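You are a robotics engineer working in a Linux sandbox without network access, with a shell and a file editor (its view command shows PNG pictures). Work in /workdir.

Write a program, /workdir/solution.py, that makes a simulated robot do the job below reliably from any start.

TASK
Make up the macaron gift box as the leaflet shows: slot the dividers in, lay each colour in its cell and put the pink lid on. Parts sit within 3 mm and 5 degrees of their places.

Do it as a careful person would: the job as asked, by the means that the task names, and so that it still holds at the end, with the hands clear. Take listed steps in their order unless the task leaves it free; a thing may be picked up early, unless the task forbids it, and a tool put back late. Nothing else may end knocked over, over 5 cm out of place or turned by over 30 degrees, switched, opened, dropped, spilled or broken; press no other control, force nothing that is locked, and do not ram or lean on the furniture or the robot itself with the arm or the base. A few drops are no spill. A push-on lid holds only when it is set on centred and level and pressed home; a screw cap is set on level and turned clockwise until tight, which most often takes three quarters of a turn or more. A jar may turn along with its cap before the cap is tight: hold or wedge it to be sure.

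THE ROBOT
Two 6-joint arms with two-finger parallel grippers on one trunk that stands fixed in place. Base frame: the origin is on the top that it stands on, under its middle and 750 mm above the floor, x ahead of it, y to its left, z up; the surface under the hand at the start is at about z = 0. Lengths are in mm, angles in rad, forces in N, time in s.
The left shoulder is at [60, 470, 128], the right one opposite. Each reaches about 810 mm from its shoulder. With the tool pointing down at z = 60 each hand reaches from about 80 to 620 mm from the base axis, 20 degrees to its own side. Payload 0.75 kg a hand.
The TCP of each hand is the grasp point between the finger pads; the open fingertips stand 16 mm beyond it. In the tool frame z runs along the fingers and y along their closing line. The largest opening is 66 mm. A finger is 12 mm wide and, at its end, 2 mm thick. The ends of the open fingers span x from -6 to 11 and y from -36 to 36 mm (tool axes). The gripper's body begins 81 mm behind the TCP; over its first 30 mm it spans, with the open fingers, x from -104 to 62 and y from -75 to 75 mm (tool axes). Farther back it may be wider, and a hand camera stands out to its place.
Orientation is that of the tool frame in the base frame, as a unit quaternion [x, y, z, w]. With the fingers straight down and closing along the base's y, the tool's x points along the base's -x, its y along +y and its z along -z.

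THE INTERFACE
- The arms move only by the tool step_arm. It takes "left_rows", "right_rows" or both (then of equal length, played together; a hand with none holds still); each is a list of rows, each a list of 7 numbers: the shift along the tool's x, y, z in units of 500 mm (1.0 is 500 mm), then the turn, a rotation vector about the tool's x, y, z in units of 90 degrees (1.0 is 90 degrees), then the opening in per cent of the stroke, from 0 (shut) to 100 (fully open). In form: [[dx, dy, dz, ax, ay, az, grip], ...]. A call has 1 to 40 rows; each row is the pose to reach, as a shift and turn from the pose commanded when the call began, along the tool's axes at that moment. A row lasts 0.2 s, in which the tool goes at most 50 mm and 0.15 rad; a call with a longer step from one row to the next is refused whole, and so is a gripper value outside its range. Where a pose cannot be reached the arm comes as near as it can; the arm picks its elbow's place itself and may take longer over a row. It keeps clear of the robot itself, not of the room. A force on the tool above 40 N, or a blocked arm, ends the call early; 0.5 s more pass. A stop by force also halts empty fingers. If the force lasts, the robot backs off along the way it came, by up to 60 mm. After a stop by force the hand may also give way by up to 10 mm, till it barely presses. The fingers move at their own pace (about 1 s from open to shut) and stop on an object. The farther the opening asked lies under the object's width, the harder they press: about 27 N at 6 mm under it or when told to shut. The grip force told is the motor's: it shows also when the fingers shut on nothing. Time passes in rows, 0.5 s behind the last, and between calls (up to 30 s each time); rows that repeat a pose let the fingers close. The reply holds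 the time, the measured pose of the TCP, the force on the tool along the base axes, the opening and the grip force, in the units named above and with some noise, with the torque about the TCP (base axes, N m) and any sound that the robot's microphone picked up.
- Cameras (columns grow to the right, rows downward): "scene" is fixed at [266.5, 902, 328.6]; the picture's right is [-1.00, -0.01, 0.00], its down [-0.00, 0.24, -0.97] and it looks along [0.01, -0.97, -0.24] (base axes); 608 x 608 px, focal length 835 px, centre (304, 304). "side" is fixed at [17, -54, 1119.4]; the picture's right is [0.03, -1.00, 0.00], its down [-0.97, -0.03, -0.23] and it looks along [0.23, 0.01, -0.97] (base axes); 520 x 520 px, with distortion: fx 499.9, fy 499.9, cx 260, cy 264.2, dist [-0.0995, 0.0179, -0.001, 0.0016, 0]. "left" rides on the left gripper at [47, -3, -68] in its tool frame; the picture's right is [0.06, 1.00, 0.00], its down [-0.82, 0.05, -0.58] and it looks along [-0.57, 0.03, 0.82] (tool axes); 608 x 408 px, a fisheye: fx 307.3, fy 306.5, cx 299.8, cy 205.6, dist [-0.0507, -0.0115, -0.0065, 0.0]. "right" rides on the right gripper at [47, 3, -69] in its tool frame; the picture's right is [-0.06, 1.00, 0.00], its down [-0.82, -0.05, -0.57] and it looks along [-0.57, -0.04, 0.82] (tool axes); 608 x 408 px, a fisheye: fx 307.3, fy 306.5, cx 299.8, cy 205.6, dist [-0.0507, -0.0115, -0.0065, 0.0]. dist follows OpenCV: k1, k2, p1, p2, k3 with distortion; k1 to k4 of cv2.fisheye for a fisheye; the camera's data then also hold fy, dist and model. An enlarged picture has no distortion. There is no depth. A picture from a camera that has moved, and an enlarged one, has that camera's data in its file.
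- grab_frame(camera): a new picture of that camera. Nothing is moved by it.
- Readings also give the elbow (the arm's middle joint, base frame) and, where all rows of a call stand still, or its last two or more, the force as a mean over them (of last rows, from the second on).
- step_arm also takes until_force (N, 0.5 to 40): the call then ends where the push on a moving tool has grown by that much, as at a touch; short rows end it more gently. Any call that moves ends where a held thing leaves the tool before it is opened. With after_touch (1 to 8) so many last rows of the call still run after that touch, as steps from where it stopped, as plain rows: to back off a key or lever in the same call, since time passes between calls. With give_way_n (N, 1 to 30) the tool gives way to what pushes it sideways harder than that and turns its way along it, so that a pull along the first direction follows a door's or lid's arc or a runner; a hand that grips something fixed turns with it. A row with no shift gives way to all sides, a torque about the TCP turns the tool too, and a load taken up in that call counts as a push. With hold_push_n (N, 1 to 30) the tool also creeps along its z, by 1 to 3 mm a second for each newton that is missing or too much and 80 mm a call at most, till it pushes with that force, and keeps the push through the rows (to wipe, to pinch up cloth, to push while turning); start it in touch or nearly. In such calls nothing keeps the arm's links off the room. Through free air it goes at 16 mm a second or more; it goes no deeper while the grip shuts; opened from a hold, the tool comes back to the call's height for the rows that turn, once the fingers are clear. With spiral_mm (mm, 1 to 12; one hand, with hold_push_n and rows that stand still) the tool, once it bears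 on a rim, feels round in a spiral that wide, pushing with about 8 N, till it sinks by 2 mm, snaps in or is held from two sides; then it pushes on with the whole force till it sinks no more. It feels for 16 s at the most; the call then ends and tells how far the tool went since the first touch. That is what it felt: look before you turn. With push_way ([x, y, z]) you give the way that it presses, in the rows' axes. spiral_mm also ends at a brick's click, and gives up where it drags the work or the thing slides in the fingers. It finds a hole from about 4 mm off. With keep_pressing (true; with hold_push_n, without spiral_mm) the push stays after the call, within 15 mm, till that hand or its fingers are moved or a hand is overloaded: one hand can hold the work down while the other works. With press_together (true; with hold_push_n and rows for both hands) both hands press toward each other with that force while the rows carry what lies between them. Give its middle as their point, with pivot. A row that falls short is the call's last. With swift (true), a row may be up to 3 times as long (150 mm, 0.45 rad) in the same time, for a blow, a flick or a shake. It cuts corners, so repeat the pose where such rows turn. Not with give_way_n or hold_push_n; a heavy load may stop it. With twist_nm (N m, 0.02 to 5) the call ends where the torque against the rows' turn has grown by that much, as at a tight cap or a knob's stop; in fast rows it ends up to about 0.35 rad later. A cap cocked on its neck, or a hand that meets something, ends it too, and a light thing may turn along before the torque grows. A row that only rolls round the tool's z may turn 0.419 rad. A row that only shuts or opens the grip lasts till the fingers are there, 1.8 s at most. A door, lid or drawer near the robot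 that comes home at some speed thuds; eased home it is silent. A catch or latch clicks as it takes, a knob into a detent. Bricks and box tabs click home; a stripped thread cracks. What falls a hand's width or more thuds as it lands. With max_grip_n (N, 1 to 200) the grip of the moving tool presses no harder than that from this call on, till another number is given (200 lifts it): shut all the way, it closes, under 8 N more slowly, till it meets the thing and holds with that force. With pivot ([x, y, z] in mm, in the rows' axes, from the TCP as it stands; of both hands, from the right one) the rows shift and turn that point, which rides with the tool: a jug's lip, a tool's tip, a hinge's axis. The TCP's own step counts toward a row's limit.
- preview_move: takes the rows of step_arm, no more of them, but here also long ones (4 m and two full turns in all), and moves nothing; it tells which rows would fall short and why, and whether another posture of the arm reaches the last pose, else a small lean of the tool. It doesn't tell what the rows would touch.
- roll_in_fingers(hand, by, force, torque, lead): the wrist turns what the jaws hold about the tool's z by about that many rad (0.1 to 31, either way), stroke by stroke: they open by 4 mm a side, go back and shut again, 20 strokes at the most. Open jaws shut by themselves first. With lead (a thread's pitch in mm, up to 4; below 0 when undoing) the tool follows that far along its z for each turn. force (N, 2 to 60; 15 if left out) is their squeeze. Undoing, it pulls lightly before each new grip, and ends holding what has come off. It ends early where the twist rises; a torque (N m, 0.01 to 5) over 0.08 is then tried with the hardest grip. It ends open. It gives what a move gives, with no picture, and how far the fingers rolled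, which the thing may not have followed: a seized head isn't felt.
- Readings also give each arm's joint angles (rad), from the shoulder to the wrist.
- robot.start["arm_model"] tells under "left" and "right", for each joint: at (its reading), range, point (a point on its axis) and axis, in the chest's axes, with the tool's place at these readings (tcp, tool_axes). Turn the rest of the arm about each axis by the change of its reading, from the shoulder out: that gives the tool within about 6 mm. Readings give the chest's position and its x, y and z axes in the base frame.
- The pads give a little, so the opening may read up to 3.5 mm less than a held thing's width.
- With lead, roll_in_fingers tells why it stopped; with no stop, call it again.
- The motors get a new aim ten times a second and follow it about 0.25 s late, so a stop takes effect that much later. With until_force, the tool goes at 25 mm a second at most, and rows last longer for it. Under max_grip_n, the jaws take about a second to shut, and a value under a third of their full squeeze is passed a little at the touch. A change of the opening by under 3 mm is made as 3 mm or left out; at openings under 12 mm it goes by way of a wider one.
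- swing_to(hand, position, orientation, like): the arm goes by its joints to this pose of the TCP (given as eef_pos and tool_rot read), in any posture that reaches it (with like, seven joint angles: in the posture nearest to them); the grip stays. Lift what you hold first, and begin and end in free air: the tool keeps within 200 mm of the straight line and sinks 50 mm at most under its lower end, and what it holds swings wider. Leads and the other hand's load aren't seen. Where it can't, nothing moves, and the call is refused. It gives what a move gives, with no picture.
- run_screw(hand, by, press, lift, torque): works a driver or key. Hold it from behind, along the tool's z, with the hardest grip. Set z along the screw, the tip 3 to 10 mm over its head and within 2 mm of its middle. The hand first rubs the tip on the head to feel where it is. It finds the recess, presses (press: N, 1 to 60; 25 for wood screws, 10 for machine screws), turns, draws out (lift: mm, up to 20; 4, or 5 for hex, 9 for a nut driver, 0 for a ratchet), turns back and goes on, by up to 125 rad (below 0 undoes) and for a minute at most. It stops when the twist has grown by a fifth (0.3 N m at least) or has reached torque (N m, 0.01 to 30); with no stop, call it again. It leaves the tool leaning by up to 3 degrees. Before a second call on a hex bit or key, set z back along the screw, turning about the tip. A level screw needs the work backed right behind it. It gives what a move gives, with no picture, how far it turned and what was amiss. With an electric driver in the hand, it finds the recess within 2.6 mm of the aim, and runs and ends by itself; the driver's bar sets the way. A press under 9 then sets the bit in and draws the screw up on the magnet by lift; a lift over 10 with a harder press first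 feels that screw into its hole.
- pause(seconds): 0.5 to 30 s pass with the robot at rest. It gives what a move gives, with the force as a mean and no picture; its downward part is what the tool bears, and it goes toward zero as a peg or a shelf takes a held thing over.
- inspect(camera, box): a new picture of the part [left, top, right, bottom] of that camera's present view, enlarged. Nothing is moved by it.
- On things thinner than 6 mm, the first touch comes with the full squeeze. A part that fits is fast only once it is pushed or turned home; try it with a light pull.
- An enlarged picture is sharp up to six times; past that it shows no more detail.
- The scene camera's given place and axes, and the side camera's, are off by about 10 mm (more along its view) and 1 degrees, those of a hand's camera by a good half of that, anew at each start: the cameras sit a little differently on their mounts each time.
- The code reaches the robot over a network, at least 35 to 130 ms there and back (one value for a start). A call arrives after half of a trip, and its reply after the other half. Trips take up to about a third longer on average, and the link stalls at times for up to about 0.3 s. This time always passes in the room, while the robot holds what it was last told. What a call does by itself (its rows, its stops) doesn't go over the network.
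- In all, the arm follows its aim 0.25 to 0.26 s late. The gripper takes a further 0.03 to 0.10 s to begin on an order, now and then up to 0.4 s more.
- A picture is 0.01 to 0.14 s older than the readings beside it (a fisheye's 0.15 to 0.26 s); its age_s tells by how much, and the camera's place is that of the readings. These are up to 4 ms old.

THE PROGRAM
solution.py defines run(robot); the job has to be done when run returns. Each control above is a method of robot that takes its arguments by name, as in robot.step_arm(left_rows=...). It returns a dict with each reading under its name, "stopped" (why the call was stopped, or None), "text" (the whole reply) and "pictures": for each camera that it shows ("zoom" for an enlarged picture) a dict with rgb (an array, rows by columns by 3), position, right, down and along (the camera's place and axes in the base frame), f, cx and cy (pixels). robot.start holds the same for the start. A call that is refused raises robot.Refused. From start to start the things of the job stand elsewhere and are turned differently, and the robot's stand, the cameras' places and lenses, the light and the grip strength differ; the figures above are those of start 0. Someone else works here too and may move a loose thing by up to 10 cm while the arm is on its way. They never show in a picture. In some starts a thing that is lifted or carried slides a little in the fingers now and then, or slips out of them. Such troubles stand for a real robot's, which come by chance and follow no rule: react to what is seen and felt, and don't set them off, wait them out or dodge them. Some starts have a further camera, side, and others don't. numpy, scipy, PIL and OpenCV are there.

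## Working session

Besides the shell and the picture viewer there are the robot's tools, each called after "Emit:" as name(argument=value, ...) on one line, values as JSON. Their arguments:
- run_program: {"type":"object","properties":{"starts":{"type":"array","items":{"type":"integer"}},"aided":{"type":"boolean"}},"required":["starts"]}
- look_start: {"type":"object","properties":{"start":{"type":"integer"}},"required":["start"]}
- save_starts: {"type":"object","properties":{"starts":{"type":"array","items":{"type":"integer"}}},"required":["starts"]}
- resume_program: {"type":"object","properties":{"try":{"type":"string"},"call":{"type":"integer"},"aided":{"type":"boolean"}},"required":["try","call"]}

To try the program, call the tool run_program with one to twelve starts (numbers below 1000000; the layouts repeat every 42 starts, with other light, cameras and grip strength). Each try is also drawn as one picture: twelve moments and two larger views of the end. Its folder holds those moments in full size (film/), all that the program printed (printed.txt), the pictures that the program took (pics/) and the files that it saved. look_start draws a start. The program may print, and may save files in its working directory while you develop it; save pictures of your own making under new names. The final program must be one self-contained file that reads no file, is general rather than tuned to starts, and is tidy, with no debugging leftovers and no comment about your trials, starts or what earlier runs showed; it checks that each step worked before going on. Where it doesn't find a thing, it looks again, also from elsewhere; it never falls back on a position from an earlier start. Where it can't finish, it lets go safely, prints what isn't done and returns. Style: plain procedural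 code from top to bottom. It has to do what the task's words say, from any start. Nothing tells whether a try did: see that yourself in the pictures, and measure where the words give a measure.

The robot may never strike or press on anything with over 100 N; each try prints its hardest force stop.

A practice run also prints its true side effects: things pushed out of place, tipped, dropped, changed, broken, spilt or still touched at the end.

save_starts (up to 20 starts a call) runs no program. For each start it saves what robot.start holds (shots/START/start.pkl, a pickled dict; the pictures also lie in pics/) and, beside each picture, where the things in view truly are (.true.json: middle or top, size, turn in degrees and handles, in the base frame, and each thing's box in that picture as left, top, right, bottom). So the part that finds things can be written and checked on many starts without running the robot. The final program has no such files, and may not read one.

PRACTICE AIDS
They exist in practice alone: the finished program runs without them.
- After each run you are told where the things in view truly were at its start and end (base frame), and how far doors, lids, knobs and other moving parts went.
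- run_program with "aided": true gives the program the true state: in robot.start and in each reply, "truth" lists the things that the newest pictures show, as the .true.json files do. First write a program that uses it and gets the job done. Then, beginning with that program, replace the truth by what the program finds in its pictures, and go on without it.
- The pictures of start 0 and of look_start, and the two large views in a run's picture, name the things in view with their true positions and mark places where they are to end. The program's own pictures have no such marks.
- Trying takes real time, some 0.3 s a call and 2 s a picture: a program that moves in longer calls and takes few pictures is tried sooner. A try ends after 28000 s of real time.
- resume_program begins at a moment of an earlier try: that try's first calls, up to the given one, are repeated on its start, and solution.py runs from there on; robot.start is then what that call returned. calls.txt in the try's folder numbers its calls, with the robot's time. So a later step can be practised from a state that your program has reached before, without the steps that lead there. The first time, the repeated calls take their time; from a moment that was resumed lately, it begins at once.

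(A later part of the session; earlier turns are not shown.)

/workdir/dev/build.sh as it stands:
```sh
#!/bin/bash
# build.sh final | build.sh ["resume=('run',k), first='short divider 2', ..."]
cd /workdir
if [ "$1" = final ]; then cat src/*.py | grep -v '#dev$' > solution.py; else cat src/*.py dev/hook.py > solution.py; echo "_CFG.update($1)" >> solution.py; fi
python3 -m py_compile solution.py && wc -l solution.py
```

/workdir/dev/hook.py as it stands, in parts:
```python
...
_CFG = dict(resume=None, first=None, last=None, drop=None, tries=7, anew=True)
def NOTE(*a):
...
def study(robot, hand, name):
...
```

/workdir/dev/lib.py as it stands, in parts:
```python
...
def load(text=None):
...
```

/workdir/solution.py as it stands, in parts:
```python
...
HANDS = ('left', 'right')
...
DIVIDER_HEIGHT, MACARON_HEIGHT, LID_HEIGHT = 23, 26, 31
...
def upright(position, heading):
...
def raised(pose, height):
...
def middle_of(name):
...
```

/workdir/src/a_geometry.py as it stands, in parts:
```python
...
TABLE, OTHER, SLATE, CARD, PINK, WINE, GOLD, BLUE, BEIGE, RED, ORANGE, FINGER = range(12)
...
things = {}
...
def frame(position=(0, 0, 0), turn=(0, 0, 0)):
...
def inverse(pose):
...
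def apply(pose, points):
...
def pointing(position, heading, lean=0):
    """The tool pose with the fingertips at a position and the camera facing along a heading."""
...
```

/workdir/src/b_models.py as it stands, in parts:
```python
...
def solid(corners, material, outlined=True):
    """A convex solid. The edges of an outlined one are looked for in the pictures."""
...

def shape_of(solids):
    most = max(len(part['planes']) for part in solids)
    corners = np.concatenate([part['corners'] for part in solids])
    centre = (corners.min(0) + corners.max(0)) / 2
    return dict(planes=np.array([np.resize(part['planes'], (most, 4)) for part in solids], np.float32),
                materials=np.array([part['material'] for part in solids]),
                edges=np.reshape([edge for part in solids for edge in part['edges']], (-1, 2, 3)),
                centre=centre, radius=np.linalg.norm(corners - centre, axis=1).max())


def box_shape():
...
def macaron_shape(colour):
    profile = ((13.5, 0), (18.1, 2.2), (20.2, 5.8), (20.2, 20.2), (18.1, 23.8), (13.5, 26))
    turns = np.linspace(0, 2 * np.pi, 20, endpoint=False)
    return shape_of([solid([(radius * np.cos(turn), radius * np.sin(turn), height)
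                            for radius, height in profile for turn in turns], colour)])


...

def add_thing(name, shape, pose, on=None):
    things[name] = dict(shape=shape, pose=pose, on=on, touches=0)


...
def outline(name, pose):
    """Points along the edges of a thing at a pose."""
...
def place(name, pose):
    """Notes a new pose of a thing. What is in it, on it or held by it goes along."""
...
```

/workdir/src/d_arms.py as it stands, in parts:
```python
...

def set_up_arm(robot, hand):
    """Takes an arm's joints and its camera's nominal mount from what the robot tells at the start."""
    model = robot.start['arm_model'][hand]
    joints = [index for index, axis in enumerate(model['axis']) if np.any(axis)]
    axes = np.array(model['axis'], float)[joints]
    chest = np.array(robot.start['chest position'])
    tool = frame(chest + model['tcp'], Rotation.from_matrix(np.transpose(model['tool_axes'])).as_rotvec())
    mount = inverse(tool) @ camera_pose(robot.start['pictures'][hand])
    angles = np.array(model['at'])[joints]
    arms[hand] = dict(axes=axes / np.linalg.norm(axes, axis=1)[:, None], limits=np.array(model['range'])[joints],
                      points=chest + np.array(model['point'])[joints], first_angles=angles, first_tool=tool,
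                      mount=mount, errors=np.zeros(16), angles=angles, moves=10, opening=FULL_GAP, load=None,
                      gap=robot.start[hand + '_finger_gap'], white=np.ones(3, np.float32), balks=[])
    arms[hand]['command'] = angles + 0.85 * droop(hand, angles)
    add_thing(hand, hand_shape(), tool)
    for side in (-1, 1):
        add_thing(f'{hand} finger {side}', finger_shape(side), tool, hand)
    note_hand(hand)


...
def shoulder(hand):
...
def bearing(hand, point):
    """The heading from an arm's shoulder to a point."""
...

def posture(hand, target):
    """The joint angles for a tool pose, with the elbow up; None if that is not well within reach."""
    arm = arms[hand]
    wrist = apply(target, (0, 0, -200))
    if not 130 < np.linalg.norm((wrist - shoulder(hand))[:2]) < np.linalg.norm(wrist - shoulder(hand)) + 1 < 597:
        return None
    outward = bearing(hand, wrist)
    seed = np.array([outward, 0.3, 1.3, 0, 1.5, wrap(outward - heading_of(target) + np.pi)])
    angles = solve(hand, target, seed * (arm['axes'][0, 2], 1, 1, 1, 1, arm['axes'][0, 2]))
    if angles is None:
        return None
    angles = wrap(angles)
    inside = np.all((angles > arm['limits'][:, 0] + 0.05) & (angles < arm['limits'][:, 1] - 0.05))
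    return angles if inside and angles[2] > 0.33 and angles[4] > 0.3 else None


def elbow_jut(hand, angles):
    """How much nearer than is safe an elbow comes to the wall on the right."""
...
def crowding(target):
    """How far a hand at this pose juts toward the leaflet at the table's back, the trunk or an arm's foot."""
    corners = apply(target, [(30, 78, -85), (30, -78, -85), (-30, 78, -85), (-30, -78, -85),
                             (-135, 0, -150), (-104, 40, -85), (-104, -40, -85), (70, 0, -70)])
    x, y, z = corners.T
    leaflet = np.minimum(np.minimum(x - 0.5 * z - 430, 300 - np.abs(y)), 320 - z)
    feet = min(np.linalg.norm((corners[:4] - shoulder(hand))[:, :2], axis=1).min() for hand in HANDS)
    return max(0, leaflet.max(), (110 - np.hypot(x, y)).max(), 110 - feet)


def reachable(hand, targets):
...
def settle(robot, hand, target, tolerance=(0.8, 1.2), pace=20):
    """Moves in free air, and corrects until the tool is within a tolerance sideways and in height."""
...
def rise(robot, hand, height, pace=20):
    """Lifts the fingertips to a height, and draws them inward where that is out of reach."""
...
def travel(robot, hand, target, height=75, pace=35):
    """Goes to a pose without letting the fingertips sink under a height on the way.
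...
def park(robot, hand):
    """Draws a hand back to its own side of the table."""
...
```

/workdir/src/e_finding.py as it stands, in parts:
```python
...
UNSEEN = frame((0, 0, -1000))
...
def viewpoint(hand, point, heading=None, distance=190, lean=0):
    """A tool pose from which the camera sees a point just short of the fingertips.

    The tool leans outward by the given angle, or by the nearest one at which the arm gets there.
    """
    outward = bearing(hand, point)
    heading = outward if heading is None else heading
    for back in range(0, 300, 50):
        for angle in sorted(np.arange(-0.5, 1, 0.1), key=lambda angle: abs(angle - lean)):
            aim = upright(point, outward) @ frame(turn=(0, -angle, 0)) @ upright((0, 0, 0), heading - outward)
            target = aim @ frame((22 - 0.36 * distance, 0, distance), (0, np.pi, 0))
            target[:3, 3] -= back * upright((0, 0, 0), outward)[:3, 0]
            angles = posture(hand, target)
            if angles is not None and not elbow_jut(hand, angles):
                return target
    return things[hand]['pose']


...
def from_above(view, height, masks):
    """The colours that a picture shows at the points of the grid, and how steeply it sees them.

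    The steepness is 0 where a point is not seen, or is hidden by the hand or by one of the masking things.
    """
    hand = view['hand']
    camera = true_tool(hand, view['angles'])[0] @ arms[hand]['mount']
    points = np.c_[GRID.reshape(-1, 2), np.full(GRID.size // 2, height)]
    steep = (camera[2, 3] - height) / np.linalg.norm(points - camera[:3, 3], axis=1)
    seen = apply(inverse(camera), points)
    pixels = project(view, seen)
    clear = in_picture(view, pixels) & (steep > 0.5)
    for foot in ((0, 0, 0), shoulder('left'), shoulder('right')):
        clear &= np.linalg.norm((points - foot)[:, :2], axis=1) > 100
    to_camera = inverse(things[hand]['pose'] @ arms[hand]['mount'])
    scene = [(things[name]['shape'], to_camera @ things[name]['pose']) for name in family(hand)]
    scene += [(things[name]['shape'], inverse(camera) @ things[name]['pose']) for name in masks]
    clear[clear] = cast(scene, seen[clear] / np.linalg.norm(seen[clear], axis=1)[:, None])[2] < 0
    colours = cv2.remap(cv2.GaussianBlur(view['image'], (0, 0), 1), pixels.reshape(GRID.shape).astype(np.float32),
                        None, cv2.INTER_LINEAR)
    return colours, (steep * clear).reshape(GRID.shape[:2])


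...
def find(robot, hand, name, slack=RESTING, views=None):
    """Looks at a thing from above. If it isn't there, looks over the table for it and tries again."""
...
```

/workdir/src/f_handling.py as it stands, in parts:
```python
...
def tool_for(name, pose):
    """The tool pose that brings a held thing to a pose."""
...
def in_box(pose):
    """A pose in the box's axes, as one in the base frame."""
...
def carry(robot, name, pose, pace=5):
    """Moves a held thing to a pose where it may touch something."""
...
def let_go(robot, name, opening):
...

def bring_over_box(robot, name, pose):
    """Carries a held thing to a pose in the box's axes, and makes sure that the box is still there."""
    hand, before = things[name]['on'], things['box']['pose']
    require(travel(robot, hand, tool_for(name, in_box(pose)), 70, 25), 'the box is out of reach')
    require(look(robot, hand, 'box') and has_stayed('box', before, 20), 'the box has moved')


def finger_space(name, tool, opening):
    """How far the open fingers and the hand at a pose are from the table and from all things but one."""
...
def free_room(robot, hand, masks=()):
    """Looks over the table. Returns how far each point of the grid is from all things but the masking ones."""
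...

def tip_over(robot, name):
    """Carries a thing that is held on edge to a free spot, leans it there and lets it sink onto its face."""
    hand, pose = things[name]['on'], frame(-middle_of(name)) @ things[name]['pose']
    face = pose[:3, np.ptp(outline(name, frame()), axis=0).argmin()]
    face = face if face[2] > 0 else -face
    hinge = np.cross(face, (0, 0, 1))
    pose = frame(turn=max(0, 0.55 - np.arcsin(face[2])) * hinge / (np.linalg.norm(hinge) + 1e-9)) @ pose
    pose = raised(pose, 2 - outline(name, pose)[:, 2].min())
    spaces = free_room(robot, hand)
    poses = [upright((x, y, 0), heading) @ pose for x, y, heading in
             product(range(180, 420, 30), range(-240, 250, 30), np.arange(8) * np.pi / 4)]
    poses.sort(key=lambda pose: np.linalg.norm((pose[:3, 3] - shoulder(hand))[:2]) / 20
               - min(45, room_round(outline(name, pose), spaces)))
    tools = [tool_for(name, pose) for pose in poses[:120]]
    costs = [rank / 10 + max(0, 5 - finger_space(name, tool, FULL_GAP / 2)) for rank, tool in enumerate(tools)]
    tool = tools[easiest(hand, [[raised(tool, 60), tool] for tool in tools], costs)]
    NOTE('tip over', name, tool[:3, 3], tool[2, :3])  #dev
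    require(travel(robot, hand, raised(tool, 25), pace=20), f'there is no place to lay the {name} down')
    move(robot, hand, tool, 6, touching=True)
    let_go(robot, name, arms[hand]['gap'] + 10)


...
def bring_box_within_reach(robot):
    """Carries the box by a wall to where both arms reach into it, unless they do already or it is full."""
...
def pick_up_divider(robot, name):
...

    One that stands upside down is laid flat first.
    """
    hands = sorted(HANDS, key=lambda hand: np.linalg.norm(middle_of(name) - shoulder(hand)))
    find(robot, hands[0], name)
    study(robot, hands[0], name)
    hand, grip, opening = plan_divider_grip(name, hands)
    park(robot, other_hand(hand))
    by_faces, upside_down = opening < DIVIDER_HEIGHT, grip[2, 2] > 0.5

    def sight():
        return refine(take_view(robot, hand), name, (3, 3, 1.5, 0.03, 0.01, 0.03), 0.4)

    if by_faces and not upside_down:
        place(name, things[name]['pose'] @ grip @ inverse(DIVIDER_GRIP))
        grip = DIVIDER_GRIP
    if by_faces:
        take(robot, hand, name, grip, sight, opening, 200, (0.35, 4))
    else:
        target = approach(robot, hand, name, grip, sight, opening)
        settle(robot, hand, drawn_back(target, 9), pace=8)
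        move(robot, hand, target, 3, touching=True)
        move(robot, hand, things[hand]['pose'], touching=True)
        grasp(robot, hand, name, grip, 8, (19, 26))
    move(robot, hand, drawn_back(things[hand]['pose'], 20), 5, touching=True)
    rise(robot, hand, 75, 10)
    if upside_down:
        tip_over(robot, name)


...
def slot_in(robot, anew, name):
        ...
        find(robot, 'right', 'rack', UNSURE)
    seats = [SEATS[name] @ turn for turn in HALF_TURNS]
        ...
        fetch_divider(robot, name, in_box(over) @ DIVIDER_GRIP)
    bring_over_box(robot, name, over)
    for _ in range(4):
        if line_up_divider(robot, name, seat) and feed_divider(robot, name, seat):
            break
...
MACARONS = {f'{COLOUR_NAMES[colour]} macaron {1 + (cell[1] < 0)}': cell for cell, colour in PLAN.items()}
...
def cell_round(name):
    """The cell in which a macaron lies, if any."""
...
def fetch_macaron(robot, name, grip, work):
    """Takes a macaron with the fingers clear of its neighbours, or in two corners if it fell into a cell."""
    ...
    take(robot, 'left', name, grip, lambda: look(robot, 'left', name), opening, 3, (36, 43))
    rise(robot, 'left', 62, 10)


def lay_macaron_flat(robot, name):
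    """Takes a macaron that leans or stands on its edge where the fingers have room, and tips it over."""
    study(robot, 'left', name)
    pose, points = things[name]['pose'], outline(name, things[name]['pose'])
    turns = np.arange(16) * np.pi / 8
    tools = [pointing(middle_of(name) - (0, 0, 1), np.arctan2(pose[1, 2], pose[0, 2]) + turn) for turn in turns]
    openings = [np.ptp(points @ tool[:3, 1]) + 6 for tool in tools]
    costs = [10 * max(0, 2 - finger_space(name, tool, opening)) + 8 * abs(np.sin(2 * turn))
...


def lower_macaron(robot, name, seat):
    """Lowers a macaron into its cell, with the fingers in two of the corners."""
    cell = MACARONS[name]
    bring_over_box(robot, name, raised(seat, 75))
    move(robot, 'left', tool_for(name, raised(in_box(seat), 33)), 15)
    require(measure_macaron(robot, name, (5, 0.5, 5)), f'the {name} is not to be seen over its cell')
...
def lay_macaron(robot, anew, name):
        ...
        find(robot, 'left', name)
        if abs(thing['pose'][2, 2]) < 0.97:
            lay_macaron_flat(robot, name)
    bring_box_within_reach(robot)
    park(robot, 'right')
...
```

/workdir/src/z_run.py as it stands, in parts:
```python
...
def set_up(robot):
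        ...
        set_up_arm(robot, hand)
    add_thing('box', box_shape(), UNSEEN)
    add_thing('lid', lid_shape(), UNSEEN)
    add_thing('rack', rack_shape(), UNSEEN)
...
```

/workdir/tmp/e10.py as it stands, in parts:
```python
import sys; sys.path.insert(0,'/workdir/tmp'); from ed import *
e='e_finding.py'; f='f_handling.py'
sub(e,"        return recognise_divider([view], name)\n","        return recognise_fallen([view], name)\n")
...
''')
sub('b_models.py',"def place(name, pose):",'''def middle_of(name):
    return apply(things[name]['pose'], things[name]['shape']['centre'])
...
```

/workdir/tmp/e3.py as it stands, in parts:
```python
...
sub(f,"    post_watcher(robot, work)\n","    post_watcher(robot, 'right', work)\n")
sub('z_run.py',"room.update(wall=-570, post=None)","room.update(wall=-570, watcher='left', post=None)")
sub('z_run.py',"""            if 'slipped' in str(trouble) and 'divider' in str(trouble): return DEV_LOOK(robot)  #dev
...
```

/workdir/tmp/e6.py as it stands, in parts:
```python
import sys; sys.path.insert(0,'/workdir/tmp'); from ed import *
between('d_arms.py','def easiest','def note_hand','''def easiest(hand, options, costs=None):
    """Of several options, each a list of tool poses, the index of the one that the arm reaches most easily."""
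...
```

View /workdir/tmp/a.png

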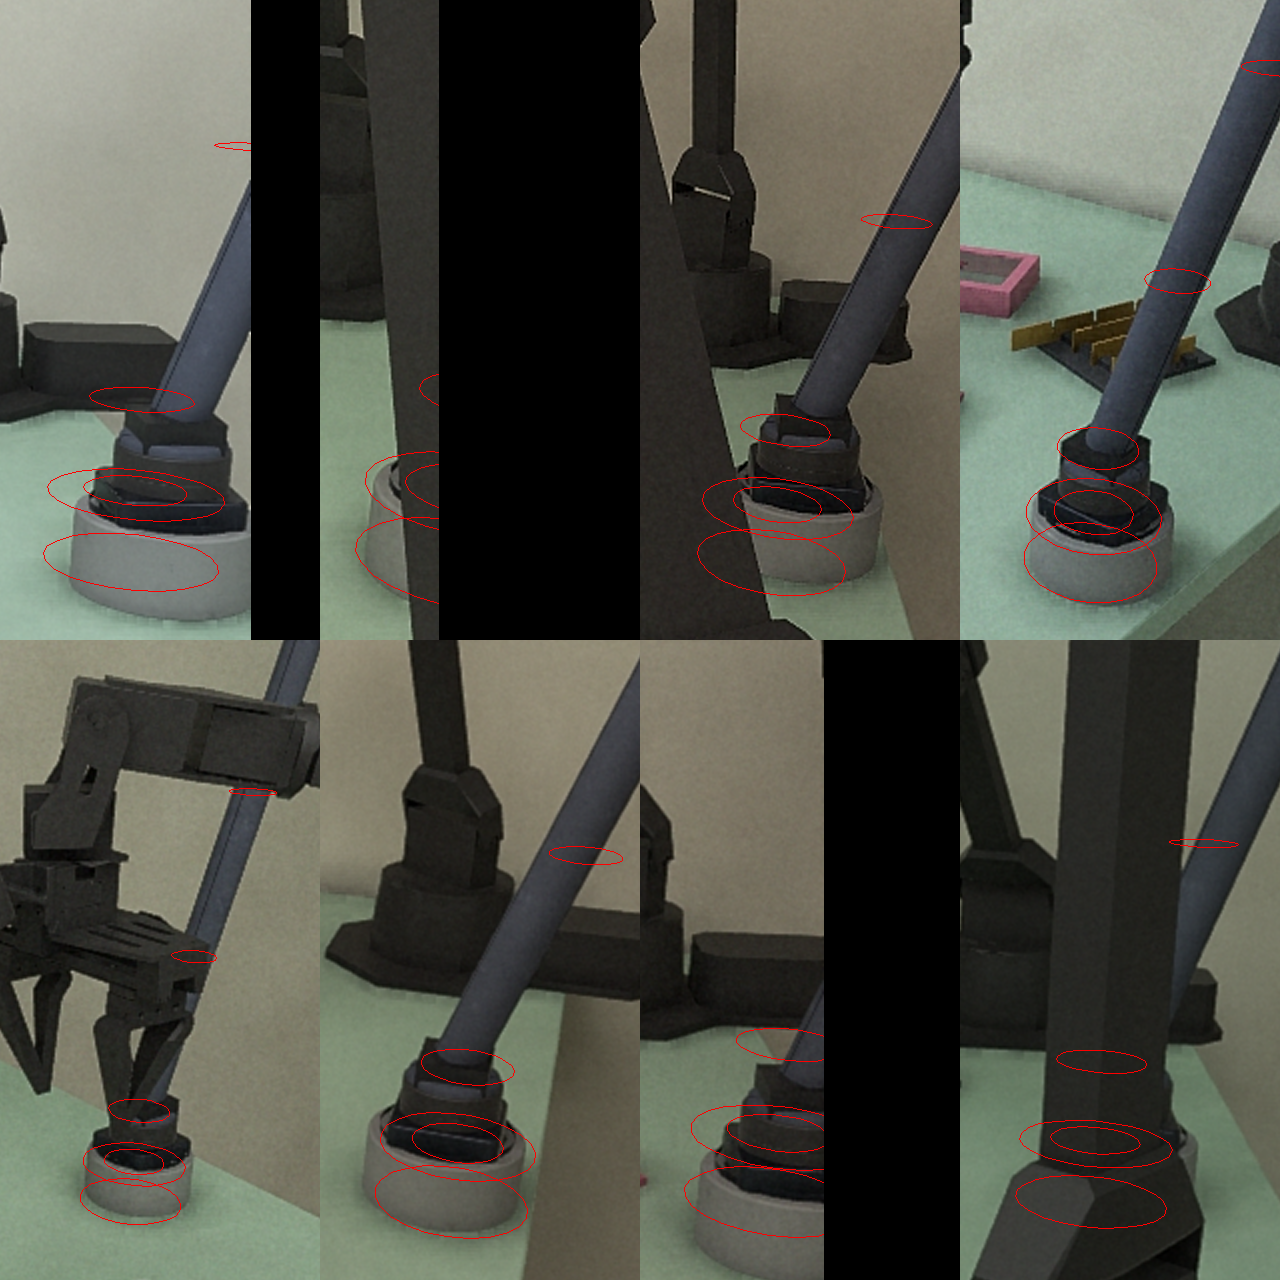

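```bash
cd /workdir && cat > tmp/e11.py <<'EOF'
import sys; sys.path.insert(0,'/workdir/tmp'); from ed import *
sub('b_models.py','''def shape_of(solids):''','''def rod(rings, material):
    """A solid round some level rings, each given by its middle and its radius."""
    turns = np.linspace(0, 2 * np.pi, 20, endpoint=False)
    return solid([np.add(middle, (radius * np.cos(turn), radius * np.sin(turn), 0))
                  for middle, radius in rings for turn in turns], material)


def shape_of(solids):''')
sub('b_models.py','''    turns = np.linspace(0, 2 * np.pi, 20, endpoint=False)
    return shape_of([solid([(radius * np.cos(turn), radius * np.sin(turn), height)
                            for radius, height in profile for turn in turns], colour)])
''','''    return shape_of([rod([((0, 0, height), radius) for radius, height in profile], colour)])
''')
sub('b_models.py','''def add_thing(''','''def trunk_shape():
    """The trunk's foot and the mast that leans back from it."""
    return shape_of([rod([((-8, 0, 0), 53), ((-8, 0, 45), 53), ((-8, 0, 98), 30)], OTHER),
                     rod([((-5, 0, 95), 20), ((-120, 0, 430), 20)], OTHER)])


def add_thing(''')
sub('d_arms.py','''def set_up_arm(robot, hand):''','''HAND_CORNERS = [(30, 78, -85), (30, -78, -85), (-30, 78, -85), (-30, -78, -85),
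                (-135, 0, -150), (-104, 40, -85), (-104, -40, -85), (70, 0, -70)]
HAND_PLANES = solid(HAND_CORNERS + [(x, y, -200) for x, y, _ in HAND_CORNERS], FINGER)['planes']


def set_up_arm(robot, hand):''')
sub('d_arms.py','''    corners = apply(target, [(30, 78, -85), (30, -78, -85), (-30, 78, -85), (-30, -78, -85),
                             (-135, 0, -150), (-104, 40, -85), (-104, -40, -85), (70, 0, -70)])
''','''    corners = apply(target, HAND_CORNERS)
''')
sub('d_arms.py','''def posture(hand, target):
    """The joint angles for a tool pose, with the elbow up; None if that is not well within reach."""
''','''def trunk_room(target):
    """The room between a hand at this pose and the trunk."""
    return (HAND_PLANES[:, :3] @ outline('trunk', inverse(target)).T + HAND_PLANES[:, 3:]).max(0).min()


def posture(hand, target):
    """The joint angles for a tool pose, with the elbow up; None if that is not well within reach."""
''')
sub('z_run.py','''    add_thing('box', box_shape(), UNSEEN)
''','''    add_thing('trunk', trunk_shape(), frame())
    add_thing('box', box_shape(), UNSEEN)
''')
EOF
python3 tmp/e11.py && dev/build.sh final && head -12 src/d_arms.py && cat > tmp/w3.py <<'EOF'
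import sys; sys.path.insert(0,'/workdir'); import solution as S
import glob,os,pickle,numpy as np,time
S.add_thing('trunk',S.trunk_shape(),S.frame())
print(S.things['trunk']['shape']['edges'].shape,S.things['trunk']['shape']['planes'].shape)
t=time.time(); [S.trunk_room(S.pointing((200,0,20),0)) for _ in range(100)]; print((time.time()-t)*10,'ms')
for lean in (0,-.2,-.3,-.4,-.5):
    print(lean,[round(S.trunk_room(S.pointing((64,16,12),h,lean))) for h in np.arange(16)*np.pi/8])
out=[]
for d in sorted(glob.glob('/workdir/runs/03[2-9]*')+glob.glob('/workdir/runs/04*')):
    if not os.path.exists(d+'/log.pkl'): continue
    L=pickle.load(open(d+'/log.pkl','rb')); best=(1e9,)
    for i,(n,k,r,T) in enumerate(L['calls']):
        for h in S.HANDS:
            if T and np.hypot(*T[h][0][:2,3])<260: best=min(best,(round(S.trunk_room(T[h][0])),h[0],i))
    out.append((os.path.basename(d)[:3]+'_'+d.split('start')[1],best))
print(out)
EOF
timeout 560 python3 tmp/w3.py
```

```text
1846 solution.py

# ---------------------------------------------------------------- the arms

HAND_CORNERS = [(30, 78, -85), (30, -78, -85), (-30, 78, -85), (-30, -78, -85),
                (-135, 0, -150), (-104, 40, -85), (-104, -40, -85), (70, 0, -70)]
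HAND_PLANES = solid(HAND_CORNERS + [(x, y, -200) for x, y, _ in HAND_CORNERS], FINGER)['planes']


def set_up_arm(robot, hand):
    """Takes an arm's joints and its camera's nominal mount from what the robot tells at the start."""
    model = robot.start['arm_model'][hand]
    joints = [index for index, axis in enumerate(model['axis']) if np.any(axis)]
(160, 2, 3) (2, 42, 4)
0.31983137130737305 ms
0 [1, 1, 2, -7, -16, -16, -22, -23, -45, -41, -23, -22, -16, -16, -7, 2]
-0.2 [11, 11, 13, 13, -7, -16, -29, -37, -47, -47, -36, -29, -16, -6, 13, 13]
-0.3 [17, 17, 19, 17, 4, -16, -29, -44, -47, -47, -41, -29, -15, 4, 17, 19]
-0.4 [25, 24, 25, 22, 14, -11, -29, -46, -54, -53, -46, -29, -11, 13, 21, 25]
-0.5 [32, 32, 32, 27, 16, -2, -27, -48, -59, -59, -49, -26, -2, 15, 26, 32]
[('032_103', (48, 'l', 220)), ('032_66', (44, 'l', 416)), ('032_67', (49, 'l', 289)), ('032_69', (44, 'l', 227)), ('032_70', (50, 'l', 216)), ('032_73', (46, 'l', 218)), ('032_94', (51, 'l', 229)), ('032_97', (51, 'l', 298)), ('033_97', (81, 'l', 0)), ('034_97', (81, 'l', 0)), ('035_97', (81, 'l', 0)), ('036_71', (34, 'l', 241)), ('036_72', (45, 'l', 360)), ('036_84', (48, 'l', 224)), ('036_85', (51, 'l', 336)), ('036_86', (49, 'l', 219)), ('036_87', (50, 'l', 224)), ('036_88', (42, 'l', 267)), ('036_89', (45, 'l', 329)), ('036_90', (47, 'l', 224)), ('036_91', (40, 'r', 193)), ('036_92', (45, 'l', 232)), ('036_93', (50, 'l', 221)), ('039_29', (59, 'l', 395)), ('039_37', (38, 'l', 416)), ('039_41', (42, 'l', 319)), ('039_79', (38, 'l', 221)), ('040_74', (53, 'l', 336)), ('040_75', (71, 'l', 224)), ('040_76', (56, 'l', 217)), ('040_77', (62, 'l', 335)), ('040_78', (71, 'l', 321)), ('040_80', (59, 'l', 220)), ('041_75', (43, 'l', 268)), ('041_77', (38, 'l', 268)), ('041_78', (43, 'l', 272))]
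```

```bash
cd /workdir && cat > tmp/e12.py <<'EOF'
import sys; sys.path.insert(0,'/workdir/tmp'); from ed import *
sub('d_arms.py','''    """The joint angles for a tool pose, with the elbow up; None if that is not well within reach."""
''','''    """The joint angles for a tool pose, with the elbow up; None if that is not well within reach and off the trunk."""
''')
sub('d_arms.py','''    return angles if inside and angles[2] > 0.33 and angles[4] > 0.3 else None
''','''    return angles if inside and angles[2] > 0.33 and angles[4] > 0.3 and trunk_room(target) > 12 else None
''')
sub('e_finding.py','''            if angles is not None and not elbow_jut(hand, angles):
''','''            if angles is not None and not elbow_jut(hand, angles) and trunk_room(target) > 35:
''')
sub('e_finding.py','''    The steepness is 0 where a point is not seen, or is hidden by the hand or by one of the masking things.
''','''    The steepness is 0 where a point is not seen, or is hidden by the robot or by one of the masking things.
''')
sub('e_finding.py','''    for foot in ((0, 0, 0), shoulder('left'), shoulder('right')):
''','''    for foot in map(shoulder, HANDS):
''')
sub('e_finding.py','''things[name]['pose']) for name in masks]
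''','''things[name]['pose']) for name in ('trunk', *masks)]
''')
sub('f_handling.py','''def bring_over_box(robot, name, pose):
    """Carries a held thing to a pose in the box's axes, and makes sure that the box is still there."""
''','''def bring_over_box(robot, name, pose, height):
    """Carries a held thing at a height to a pose in the box's axes, and makes sure that the box is still there."""
''')
sub('f_handling.py','''in_box(pose)), 70, 25), 'the box is out of reach')''','''in_box(pose)), height, 25), 'the box is out of reach')''')
sub('f_handling.py','''    bring_over_box(robot, name, over)
''','''    bring_over_box(robot, name, over, 70)
''')
sub('f_handling.py','''    """Lowers a macaron into its cell, with the fingers in two of the corners."""
    cell = MACARONS[name]
    bring_over_box(robot, name, raised(seat, 75))
''','''    """Carries a macaron low over the table and lowers it into its cell, with the fingers in two of the corners."""
    cell = MACARONS[name]
    bring_over_box(robot, name, raised(seat, 40), 57)
''')
sub('f_handling.py','''    rise(robot, 'left', 62, 10)
''','''    rise(robot, 'left', 58, 10)
''')
sub('f_handling.py','''def tip_over(robot, name):
    """Carries a thing that is held on edge to a free spot, leans it there and lets it sink onto its face."""
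''','''def lay_flat(robot, name, spaces):
    """Lays a held thing down on a free spot. One that is held on edge is leant over, so that it sinks onto its face."""
''')
sub('f_handling.py','''    spaces = free_room(robot, hand)
    poses = [upright((x, y, 0), heading) @ pose''','''    poses = [upright((x, y, 0), heading) @ pose''')
sub('f_handling.py','''    by_faces, upside_down = opening < DIVIDER_HEIGHT, grip[2, 2] > 0.5
''','''    by_faces, upside_down = opening < DIVIDER_HEIGHT, grip[2, 2] > 0.5
    spaces = free_room(robot, hand) if upside_down else None
''')
sub('f_handling.py','''    if upside_down:
        tip_over(robot, name)
''','''    if upside_down:
        lay_flat(robot, name, spaces)
''')
sub('f_handling.py','''def lay_macaron_flat(robot, name):
    """Takes a macaron that leans or stands on its edge where the fingers have room, and tips it over."""
    study(robot, 'left', name)
    pose, points = things[name]['pose'], outline(name, things[name]['pose'])
    turns = np.arange(16) * np.pi / 8
    tools = [pointing(middle_of(name) - (0, 0, 1), np.arctan2(pose[1, 2], pose[0, 2]) + turn) for turn in turns]
''','''def is_by_trunk(name):
    """Whether a macaron has rolled so near the trunk that an upright hand has no room over it."""
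    return not cell_round(name) and trunk_room(pointing(middle_of(name), bearing('left', middle_of(name)))) < 25


def free_macaron(robot, name):
    """Takes a macaron that leans, stands on its edge or lies by the trunk, and lays it flat on a free spot."""
    spaces = free_room(robot, 'left')
    study(robot, 'left', name)
    pose, points = things[name]['pose'], outline(name, things[name]['pose'])
    turns, lean = np.arange(16) * np.pi / 8, -0.4 if is_by_trunk(name) else 0
    tools = [pointing(middle_of(name) - (0, 0, 1), np.arctan2(pose[1, 2], pose[0, 2]) + turn, lean) for turn in turns]
''')
sub('f_handling.py','''    tip_over(robot, name)
    find(robot, 'left', name)
''','''    lay_flat(robot, name, spaces)
    find(robot, 'left', name)
''')
sub('f_handling.py','''        if abs(thing['pose'][2, 2]) < 0.97:
            lay_macaron_flat(robot, name)
''','''        if abs(thing['pose'][2, 2]) < 0.97 or is_by_trunk(name):
            free_macaron(robot, name)
''')
EOF
python3 tmp/e12.py && dev/build.sh final && awk 'length>120' solution.py; grep -n "tip_over\|lay_macaron_flat" src/*.py dev/hook.py; grep -n "left the tool\|stopped" runs/042_start133/calls.txt | head; sed -n 1,3p runs/042_start133/calls.txt; wc -l runs/042_start133/calls.txt
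```

```text
1852 solution.py
1 4.7 s step_arm
2 7.7 s step_arm
3 7.8 s grab_frame
441 runs/042_start133/calls.txt
```

```bash
cd /workdir && cat >> dev/hook.py <<'EOF'
_lay2, _TRUNKED = lay_macaron, set()
def lay_macaron(robot, anew, name):
    if name in _CFG.get('trunk', ()) and name not in _TRUNKED:
        _TRUNKED.add(name); bring_box_within_reach(robot); park(robot, 'right'); spaces = free_room(robot, 'left')
        for _ in range(200):
            a, R = np.radians(_RNG.uniform(-55, 95)), _RNG.choice([76, 76, 80, 90, 105, 125])
            spot = upright((R * np.cos(a) - 8, R * np.sin(a), 0), a); grip = pointing((0, 0, 14), 0, -0.4)
            if finger_space(name, spot @ grip, 52) > 3 and np.abs(apply(inverse(things['box']['pose']), spot[:3, 3])[:2] / (132, 82)).max() > 1 and reachable('left', [spot @ grip, raised(spot @ grip, 60)]): break
        fetch_macaron(robot, name, grip, raised(spot @ grip, 60))
        travel(robot, 'left', tool_for(name, raised(frame(60 * spot[:3, 0]) @ spot, 60)), 75); travel(robot, 'left', tool_for(name, raised(spot, 50)), 60)
        settle(robot, 'left', tool_for(name, raised(spot, 8))); carry(robot, name, raised(spot, 2)); let_go(robot, name, 50)
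        NOTE('PRACTICE TRUNK', name, spot[:3, 3]); place(name, in_box(frame((0, 0, 44)))); raise RuntimeError('practice')
    _lay2(robot, anew, name)
_attempt2 = attempt
def attempt(robot, step, *a):
    if a and any(w in a[0] for w in _CFG.get('skip', ())): return True
    return _attempt2(robot, step, *a)
EOF
dev/build.sh "trunk=('blue macaron 1','beige macaron 1','red macaron 1'), skip=('divider',), last='red macaron 1', tries=4"
```

```text
2012 solution.py
```

Emit:
run_program(starts=[133,75,80])

```text
start 133: the program ran to its end; ended at 476 s after 189 calls; force stops 0; side effects: gb blue1 is still touched; picture: runs/043_start133/film.png
truly, at the start (base frame, mm): gift box middle [208.0, -128.0, 13.0], turned -16.0 degrees; long divider middle [322.0, -335.0, 20.0], turned -70.0 degrees; short divider middle [232.0, -369.0, 20.0], turned -70.0 degrees; short divider middle [262.0, -358.0, 20.0], turned -70.0 degrees; short divider middle [292.0, -347.0, 20.0], turned -70.0 degrees; red macaron middle [396.0, 158.0, 17.0], turned -81.0 degrees; orange macaron middle [479.0, 97.0, 17.0], turned -44.0 degrees; blue macaron middle [313.0, 220.0, 17.0], turned -7.0 degrees; beige macaron middle [335.0, 75.0, 17.0], turned 30.0 degrees; blue macaron middle [407.0, 86.0, 17.0], turned -70.0 degrees; beige macaron middle [385.0, 230.0, 17.0], turned -33.0 degrees; red macaron middle [468.0, 169.0, 17.0], turned 4.0 degrees; orange macaron middle [324.0, 147.0, 17.0], turned 41.0 degrees; gift box lid middle [537.0, -359.0, 26.0], turned 142.0 degrees; square tray middle [396.0, 158.0, 6.0], turned -81.0 degrees; divider rack middle [277.0, -352.0, 8.0], turned -70.0 degrees
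truly, at the end (base frame, mm): gift box middle [186.0, 18.0, 13.0], turned -51.0 degrees; long divider middle [322.0, -335.0, 20.0], turned -70.0 degrees; short divider middle [232.0, -369.0, 20.0], turned -70.0 degrees; short divider middle [262.0, -358.0, 20.0], turned -70.0 degrees; short divider middle [292.0, -347.0, 20.0], turned -70.0 degrees; red macaron middle [396.0, 158.0, 17.0], turned -81.0 degrees; orange macaron middle [479.0, 97.0, 17.0], turned -44.0 degrees; blue macaron middle [66.0, -10.0, 21.0], turned -75.0 degrees; beige macaron middle [335.0, 75.0, 17.0], turned 30.0 degrees; blue macaron middle [407.0, 86.0, 17.0], turned -70.0 degrees; beige macaron middle [385.0, 230.0, 17.0], turned -33.0 degrees; red macaron middle [468.0, 169.0, 17.0], turned 4.0 degrees; orange macaron middle [324.0, 147.0, 17.0], turned 41.0 degrees; gift box lid middle [537.0, -359.0, 26.0], turned 142.0 degrees; divider rack middle [277.0, -352.0, 8.0], turned -70.0 degrees; black macaron middle [457.0, 241.0, 17.0], turned -81.0 degrees
Trouble: practice.
Trouble: the blue macaron 1 is out of reach.
Trouble: the fingers did not get down to the blue macaron 1.
Trouble: the fingers did not get down to the blue macaron 1.
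Not done: the blue macaron 1.

start 75: the program ran to its end; ended at 988 s after 469 calls; force stops 0; side effects: none; picture: runs/043_start75/film.png
truly, at the start (base frame, mm): gift box middle [186.0, -68.0, 13.0], turned 33.0 degrees; long divider middle [383.0, -340.0, 20.0], turned -97.0 degrees; short divider middle [287.0, -329.0, 20.0], turned -97.0 degrees; short divider middle [319.0, -333.0, 20.0], turned -97.0 degrees; short divider middle [351.0, -336.0, 20.0], turned -97.0 degrees; red macaron middle [370.0, 228.0, 17.0], turned -120.0 degrees; orange macaron middle [396.0, 128.0, 17.0], turned -83.0 degrees; blue macaron middle [344.0, 328.0, 17.0], turned -46.0 degrees; beige macaron middle [270.0, 202.0, 17.0], turned -9.0 degrees; blue macaron middle [333.0, 165.0, 17.0], turned -109.0 degrees; beige macaron middle [407.0, 291.0, 17.0], turned -72.0 degrees; red macaron middle [433.0, 191.0, 17.0], turned -35.0 degrees; orange macaron middle [307.0, 265.0, 17.0], turned 2.0 degrees; gift box lid middle [545.0, -385.0, 26.0], turned 55.0 degrees; square tray middle [370.0, 228.0, 6.0], turned -120.0 degrees; black macaron middle [470.0, 254.0, 17.0], turned -120.0 degrees
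truly, at the end (base frame, mm): gift box middle [211.0, 13.0, 13.0], turned -1.0 degrees; long divider middle [383.0, -340.0, 20.0], turned -97.0 degrees; short divider middle [287.0, -329.0, 20.0], turned -97.0 degrees; short divider middle [319.0, -333.0, 20.0], turned -97.0 degrees; short divider middle [351.0, -336.0, 20.0], turned -97.0 degrees; red macaron middle [370.0, 228.0, 17.0], turned -120.0 degrees; orange macaron middle [396.0, 128.0, 17.0], turned -83.0 degrees; blue macaron middle [137.0, 37.0, 17.0], turned -8.0 degrees; beige macaron middle [186.0, 37.0, 17.0], turned 68.0 degrees; blue macaron middle [333.0, 165.0, 17.0], turned -109.0 degrees; beige macaron middle [407.0, 291.0, 17.0], turned -72.0 degrees; red macaron middle [236.0, 37.0, 17.0], turned -142.0 degrees; orange macaron middle [307.0, 265.0, 17.0], turned 2.0 degrees; gift box lid middle [545.0, -385.0, 26.0], turned 55.0 degrees; divider rack middle [335.0, -334.0, 8.0], turned -97.0 degrees; square tray middle [370.0, 228.0, 6.0], turned -120.0 degrees
Trouble: practice.
Trouble: the fingers did not get down to the blue macaron 1.
Trouble: the blue macaron 1 is out of reach.
Trouble: practice.
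Trouble: the beige macaron 1 is out of reach.
Trouble: practice.
Trouble: the fingers did not get down to the red macaron 1.
Trouble: the red macaron 1 is out of reach.
The gift box is made up.

start 80: the program ran to its end; ended at 433 s after 172 calls; force stops 0; side effects: none; picture: runs/043_start80/film.png
truly, at the start (base frame, mm): gift box middle [278.0, 5.0, 13.0], turned 176.0 degrees; long divider middle [356.0, -205.0, 20.0], turned -87.0 degrees; short divider middle [260.0, -210.0, 20.0], turned -87.0 degrees; short divider middle [292.0, -208.0, 20.0], turned -87.0 degrees; short divider middle [324.0, -206.0, 20.0], turned -87.0 degrees; red macaron middle [397.0, 241.0, 17.0], turned -85.0 degrees; orange macaron middle [476.0, 174.0, 17.0], turned -48.0 degrees; blue macaron middle [318.0, 307.0, 17.0], turned -11.0 degrees; beige macaron middle [331.0, 162.0, 17.0], turned 26.0 degrees; blue macaron middle [404.0, 168.0, 17.0], turned -74.0 degrees; beige macaron middle [391.0, 314.0, 17.0], turned -37.0 degrees; red macaron middle [470.0, 247.0, 17.0], turned 0.0 degrees; orange macaron middle [325.0, 235.0, 17.0], turned 37.0 degrees; gift box lid middle [384.0, -443.0, 26.0], turned 12.0 degrees; divider rack middle [308.0, -207.0, 8.0], turned -87.0 degrees; square tray middle [397.0, 241.0, 6.0], turned -85.0 degrees
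truly, at the end (base frame, mm): gift box middle [211.0, 10.0, 13.0], turned 180.0 degrees; long divider middle [356.0, -205.0, 20.0], turned -87.0 degrees; short divider middle [260.0, -210.0, 20.0], turned -87.0 degrees; short divider middle [292.0, -208.0, 20.0], turned -87.0 degrees; short divider middle [324.0, -206.0, 20.0], turned -87.0 degrees; red macaron middle [397.0, 241.0, 17.0], turned -85.0 degrees; orange macaron middle [476.0, 174.0, 17.0], turned -48.0 degrees; blue macaron middle [41.0, 58.0, 13.0], turned -18.0 degrees; beige macaron middle [331.0, 162.0, 17.0], turned 26.0 degrees; blue macaron middle [404.0, 168.0, 17.0], turned -74.0 degrees; beige macaron middle [391.0, 314.0, 17.0], turned -37.0 degrees; red macaron middle [470.0, 247.0, 17.0], turned 0.0 degrees; orange macaron middle [325.0, 235.0, 17.0], turned 37.0 degrees; gift box lid middle [384.0, -443.0, 26.0], turned 12.0 degrees; black macaron middle [464.0, 320.0, 17.0], turned -85.0 degrees; divider rack middle [308.0, -207.0, 8.0], turned -87.0 degrees
Trouble: practice.
Trouble: the fingers did not get down to the blue macaron 1.
Trouble: the blue macaron 1 is out of reach.
Trouble: the blue macaron 1 is out of reach.
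Not done: the blue macaron 1.
```

```bash
cd /workdir && for s in 133 75 80; do echo == $s; grep -A22 "PRACTICE TRUNK" runs/043_start$s/notes.txt | grep -v "^--" | grep -E "PRACT|cut short|no post|TROUB|plan|fallen|recog|take" | cut -c1-420 | head -16; done; echo; grep -B3 -A3 "cut short" runs/043_start133/notes.txt | cut -c1-330 | tail -32
```

```text
== 133
[98] PRACTICE TRUNK blue macaron 1 [67.61 -7.69  0.  ]
[98] TROUBLE practice 
[105] recognise blue macaron 1 1.0 [73.99 -6.04 14.02] [-115.39  -25.81  -26.93]
[117] fallen 3 blue macaron 1 0.83 [72.22 -5.78 21.44] [0.01 0.94 0.33] 83.0
[117] plan 5.497787143782138 47.370208624513374 8.0
[118] cut short left None 
[119] cut short left None 
== 75
[98] PRACTICE TRUNK blue macaron 1 [66.96 12.55  0.  ]
[98] TROUBLE practice 
[105] recognise blue macaron 1 1.0 [68.96 13.56  2.02] [-142.11    4.73  -43.19]
[117] fallen 3 blue macaron 1 0.96 [68.22 14.29 13.62] [ 0.01 -0.04  1.  ] 3.0
[117] plan 5.105088062083414 46.84061680310293 5.656854249492383
[123] cut short left None ht_tool_rot: [-0.026, 0.999, -0.007, 0.019]
[123] TROUBLE the fingers did not get down to the blue macaron 1 
[131] recognise blue macaron 1 0.98 [67.63 13.9   0.37] [-1.28  1.15 -0.28]
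[143] fallen 3 blue macaron 1 1.0 [68.61 14.33 13.98] [-0.05  0.03  1.  ] 3.0
[143] plan 1.5707963267948966 47.08879235131582 9.797174393178826e-16
[148] cut short left None l_rot: [-0.026, 0.999, -0.007, 0.019]
[241] PRACTICE TRUNK beige macaron 1 [13.02 73.04  0.  ]
[241] TROUBLE practice 
[247] recognise beige macaron 1 1.0 [13.22 72.33  1.94] [-196.01   60.85  -41.15]
[259] fallen 3 beige macaron 1 1.01 [12.16 74.05 13.96] [-0.02 -0.01  1.  ] -2.0
[259] plan 0.0 46.0548294524512 0.0
== 80
[93] PRACTICE TRUNK blue macaron 1 [38.81 59.87  0.  ]
[93] TROUBLE practice 
[99] recognise blue macaron 1 1.0 [39.5  58.6   2.24] [-168.35   48.84  -41.99]
[111] fallen 3 blue macaron 1 1.01 [39.15 60.64 15.15] [-0.01  0.    1.  ] -2.0
[111] plan 0.39269908169872414 46.35976705967424 5.65685424949238
[118] cut short left None t_tool_rot: [0.021, 0.999, 0.041, -0.011]
[118] TROUBLE the fingers did not get down to the blue macaron 1 
[126] recognise blue macaron 1 1.0 [38.01 59.06  2.49] [-0.92  0.29  1.52]
[138] fallen 3 blue macaron 1 1.0 [39.33 60.43 15.82] [-0.01  0.02  1.  ] 3.0
[138] plan 2.748893571891069 46.497933671519945 5.6568542494923815
[142] cut short left None ght_tool_rot: [0.021, 0.999, 0.041, -0.011]

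[105] recognise blue macaron 1 1.0 [73.99 -6.04 14.02] [-115.39  -25.81  -26.93]
[117] fallen 3 blue macaron 1 0.83 [72.22 -5.78 21.44] [0.01 0.94 0.33] 83.0
[117] plan 5.497787143782138 47.370208624513374 8.0
[118] cut short left None 
right_tool_rot: [0.004, 0.999, -0.036, -0.018]
right_force: [0.0, 0.2, 0.1]
right_ft_torque: [-0.01, 0.01, 0.0]
--
right_joint angles: [0.216, -0.379, 0.0, 2.032, -0.063, 1.539, 0.229]
right_elbow: [6.0, -481.9, 429.1]
left joints allow a turn ab
[119] cut short left None 
right_tool_rot: [0.004, 0.999, -0.036, -0.018]
right_force: [-0.9, 0.0, 0.6]
right_ft_torque: [0.06, 0.0, 0.01]
--
[137] plan 2.356194490192345 47.44087971915406 8.0
[140] refine left blue macaron 1 0.96 [-1.84  0.69  0.11  2.1  -1.91 -0.04]
[142] refine left blue macaron 1 0.93 [ 0.53 -0.2   0.24  0.41 -0.23 -0.07]
[143] cut short left None _tool_rot: [0.004, 0.999, -0.036, -0.018]
right_force: [0.4, -1.1, -0.8]
right_ft_torque: [-0.02, 0.01, 0.03]
right_finger_gap: 65.9
--
[179] plan 0.7853981633974483 47.52005814894913 8.0
[182] refine left blue macaron 1 0.95 [-1.35  1.04  1.02  2.79  0.24  0.09]
[184] refine left blue macaron 1 0.97 [ 0.07 -0.05  0.43  0.57  0.19 -0.  ]
[185] cut short left None ght_tool_rot: [0.004, 0.999, -0.036, -0.018]
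right_force: [0.5, 0.2, -0.1]
right_ft_torque: [0.01, 0.0, -0.02]
right_finger_gap: 65.9
```

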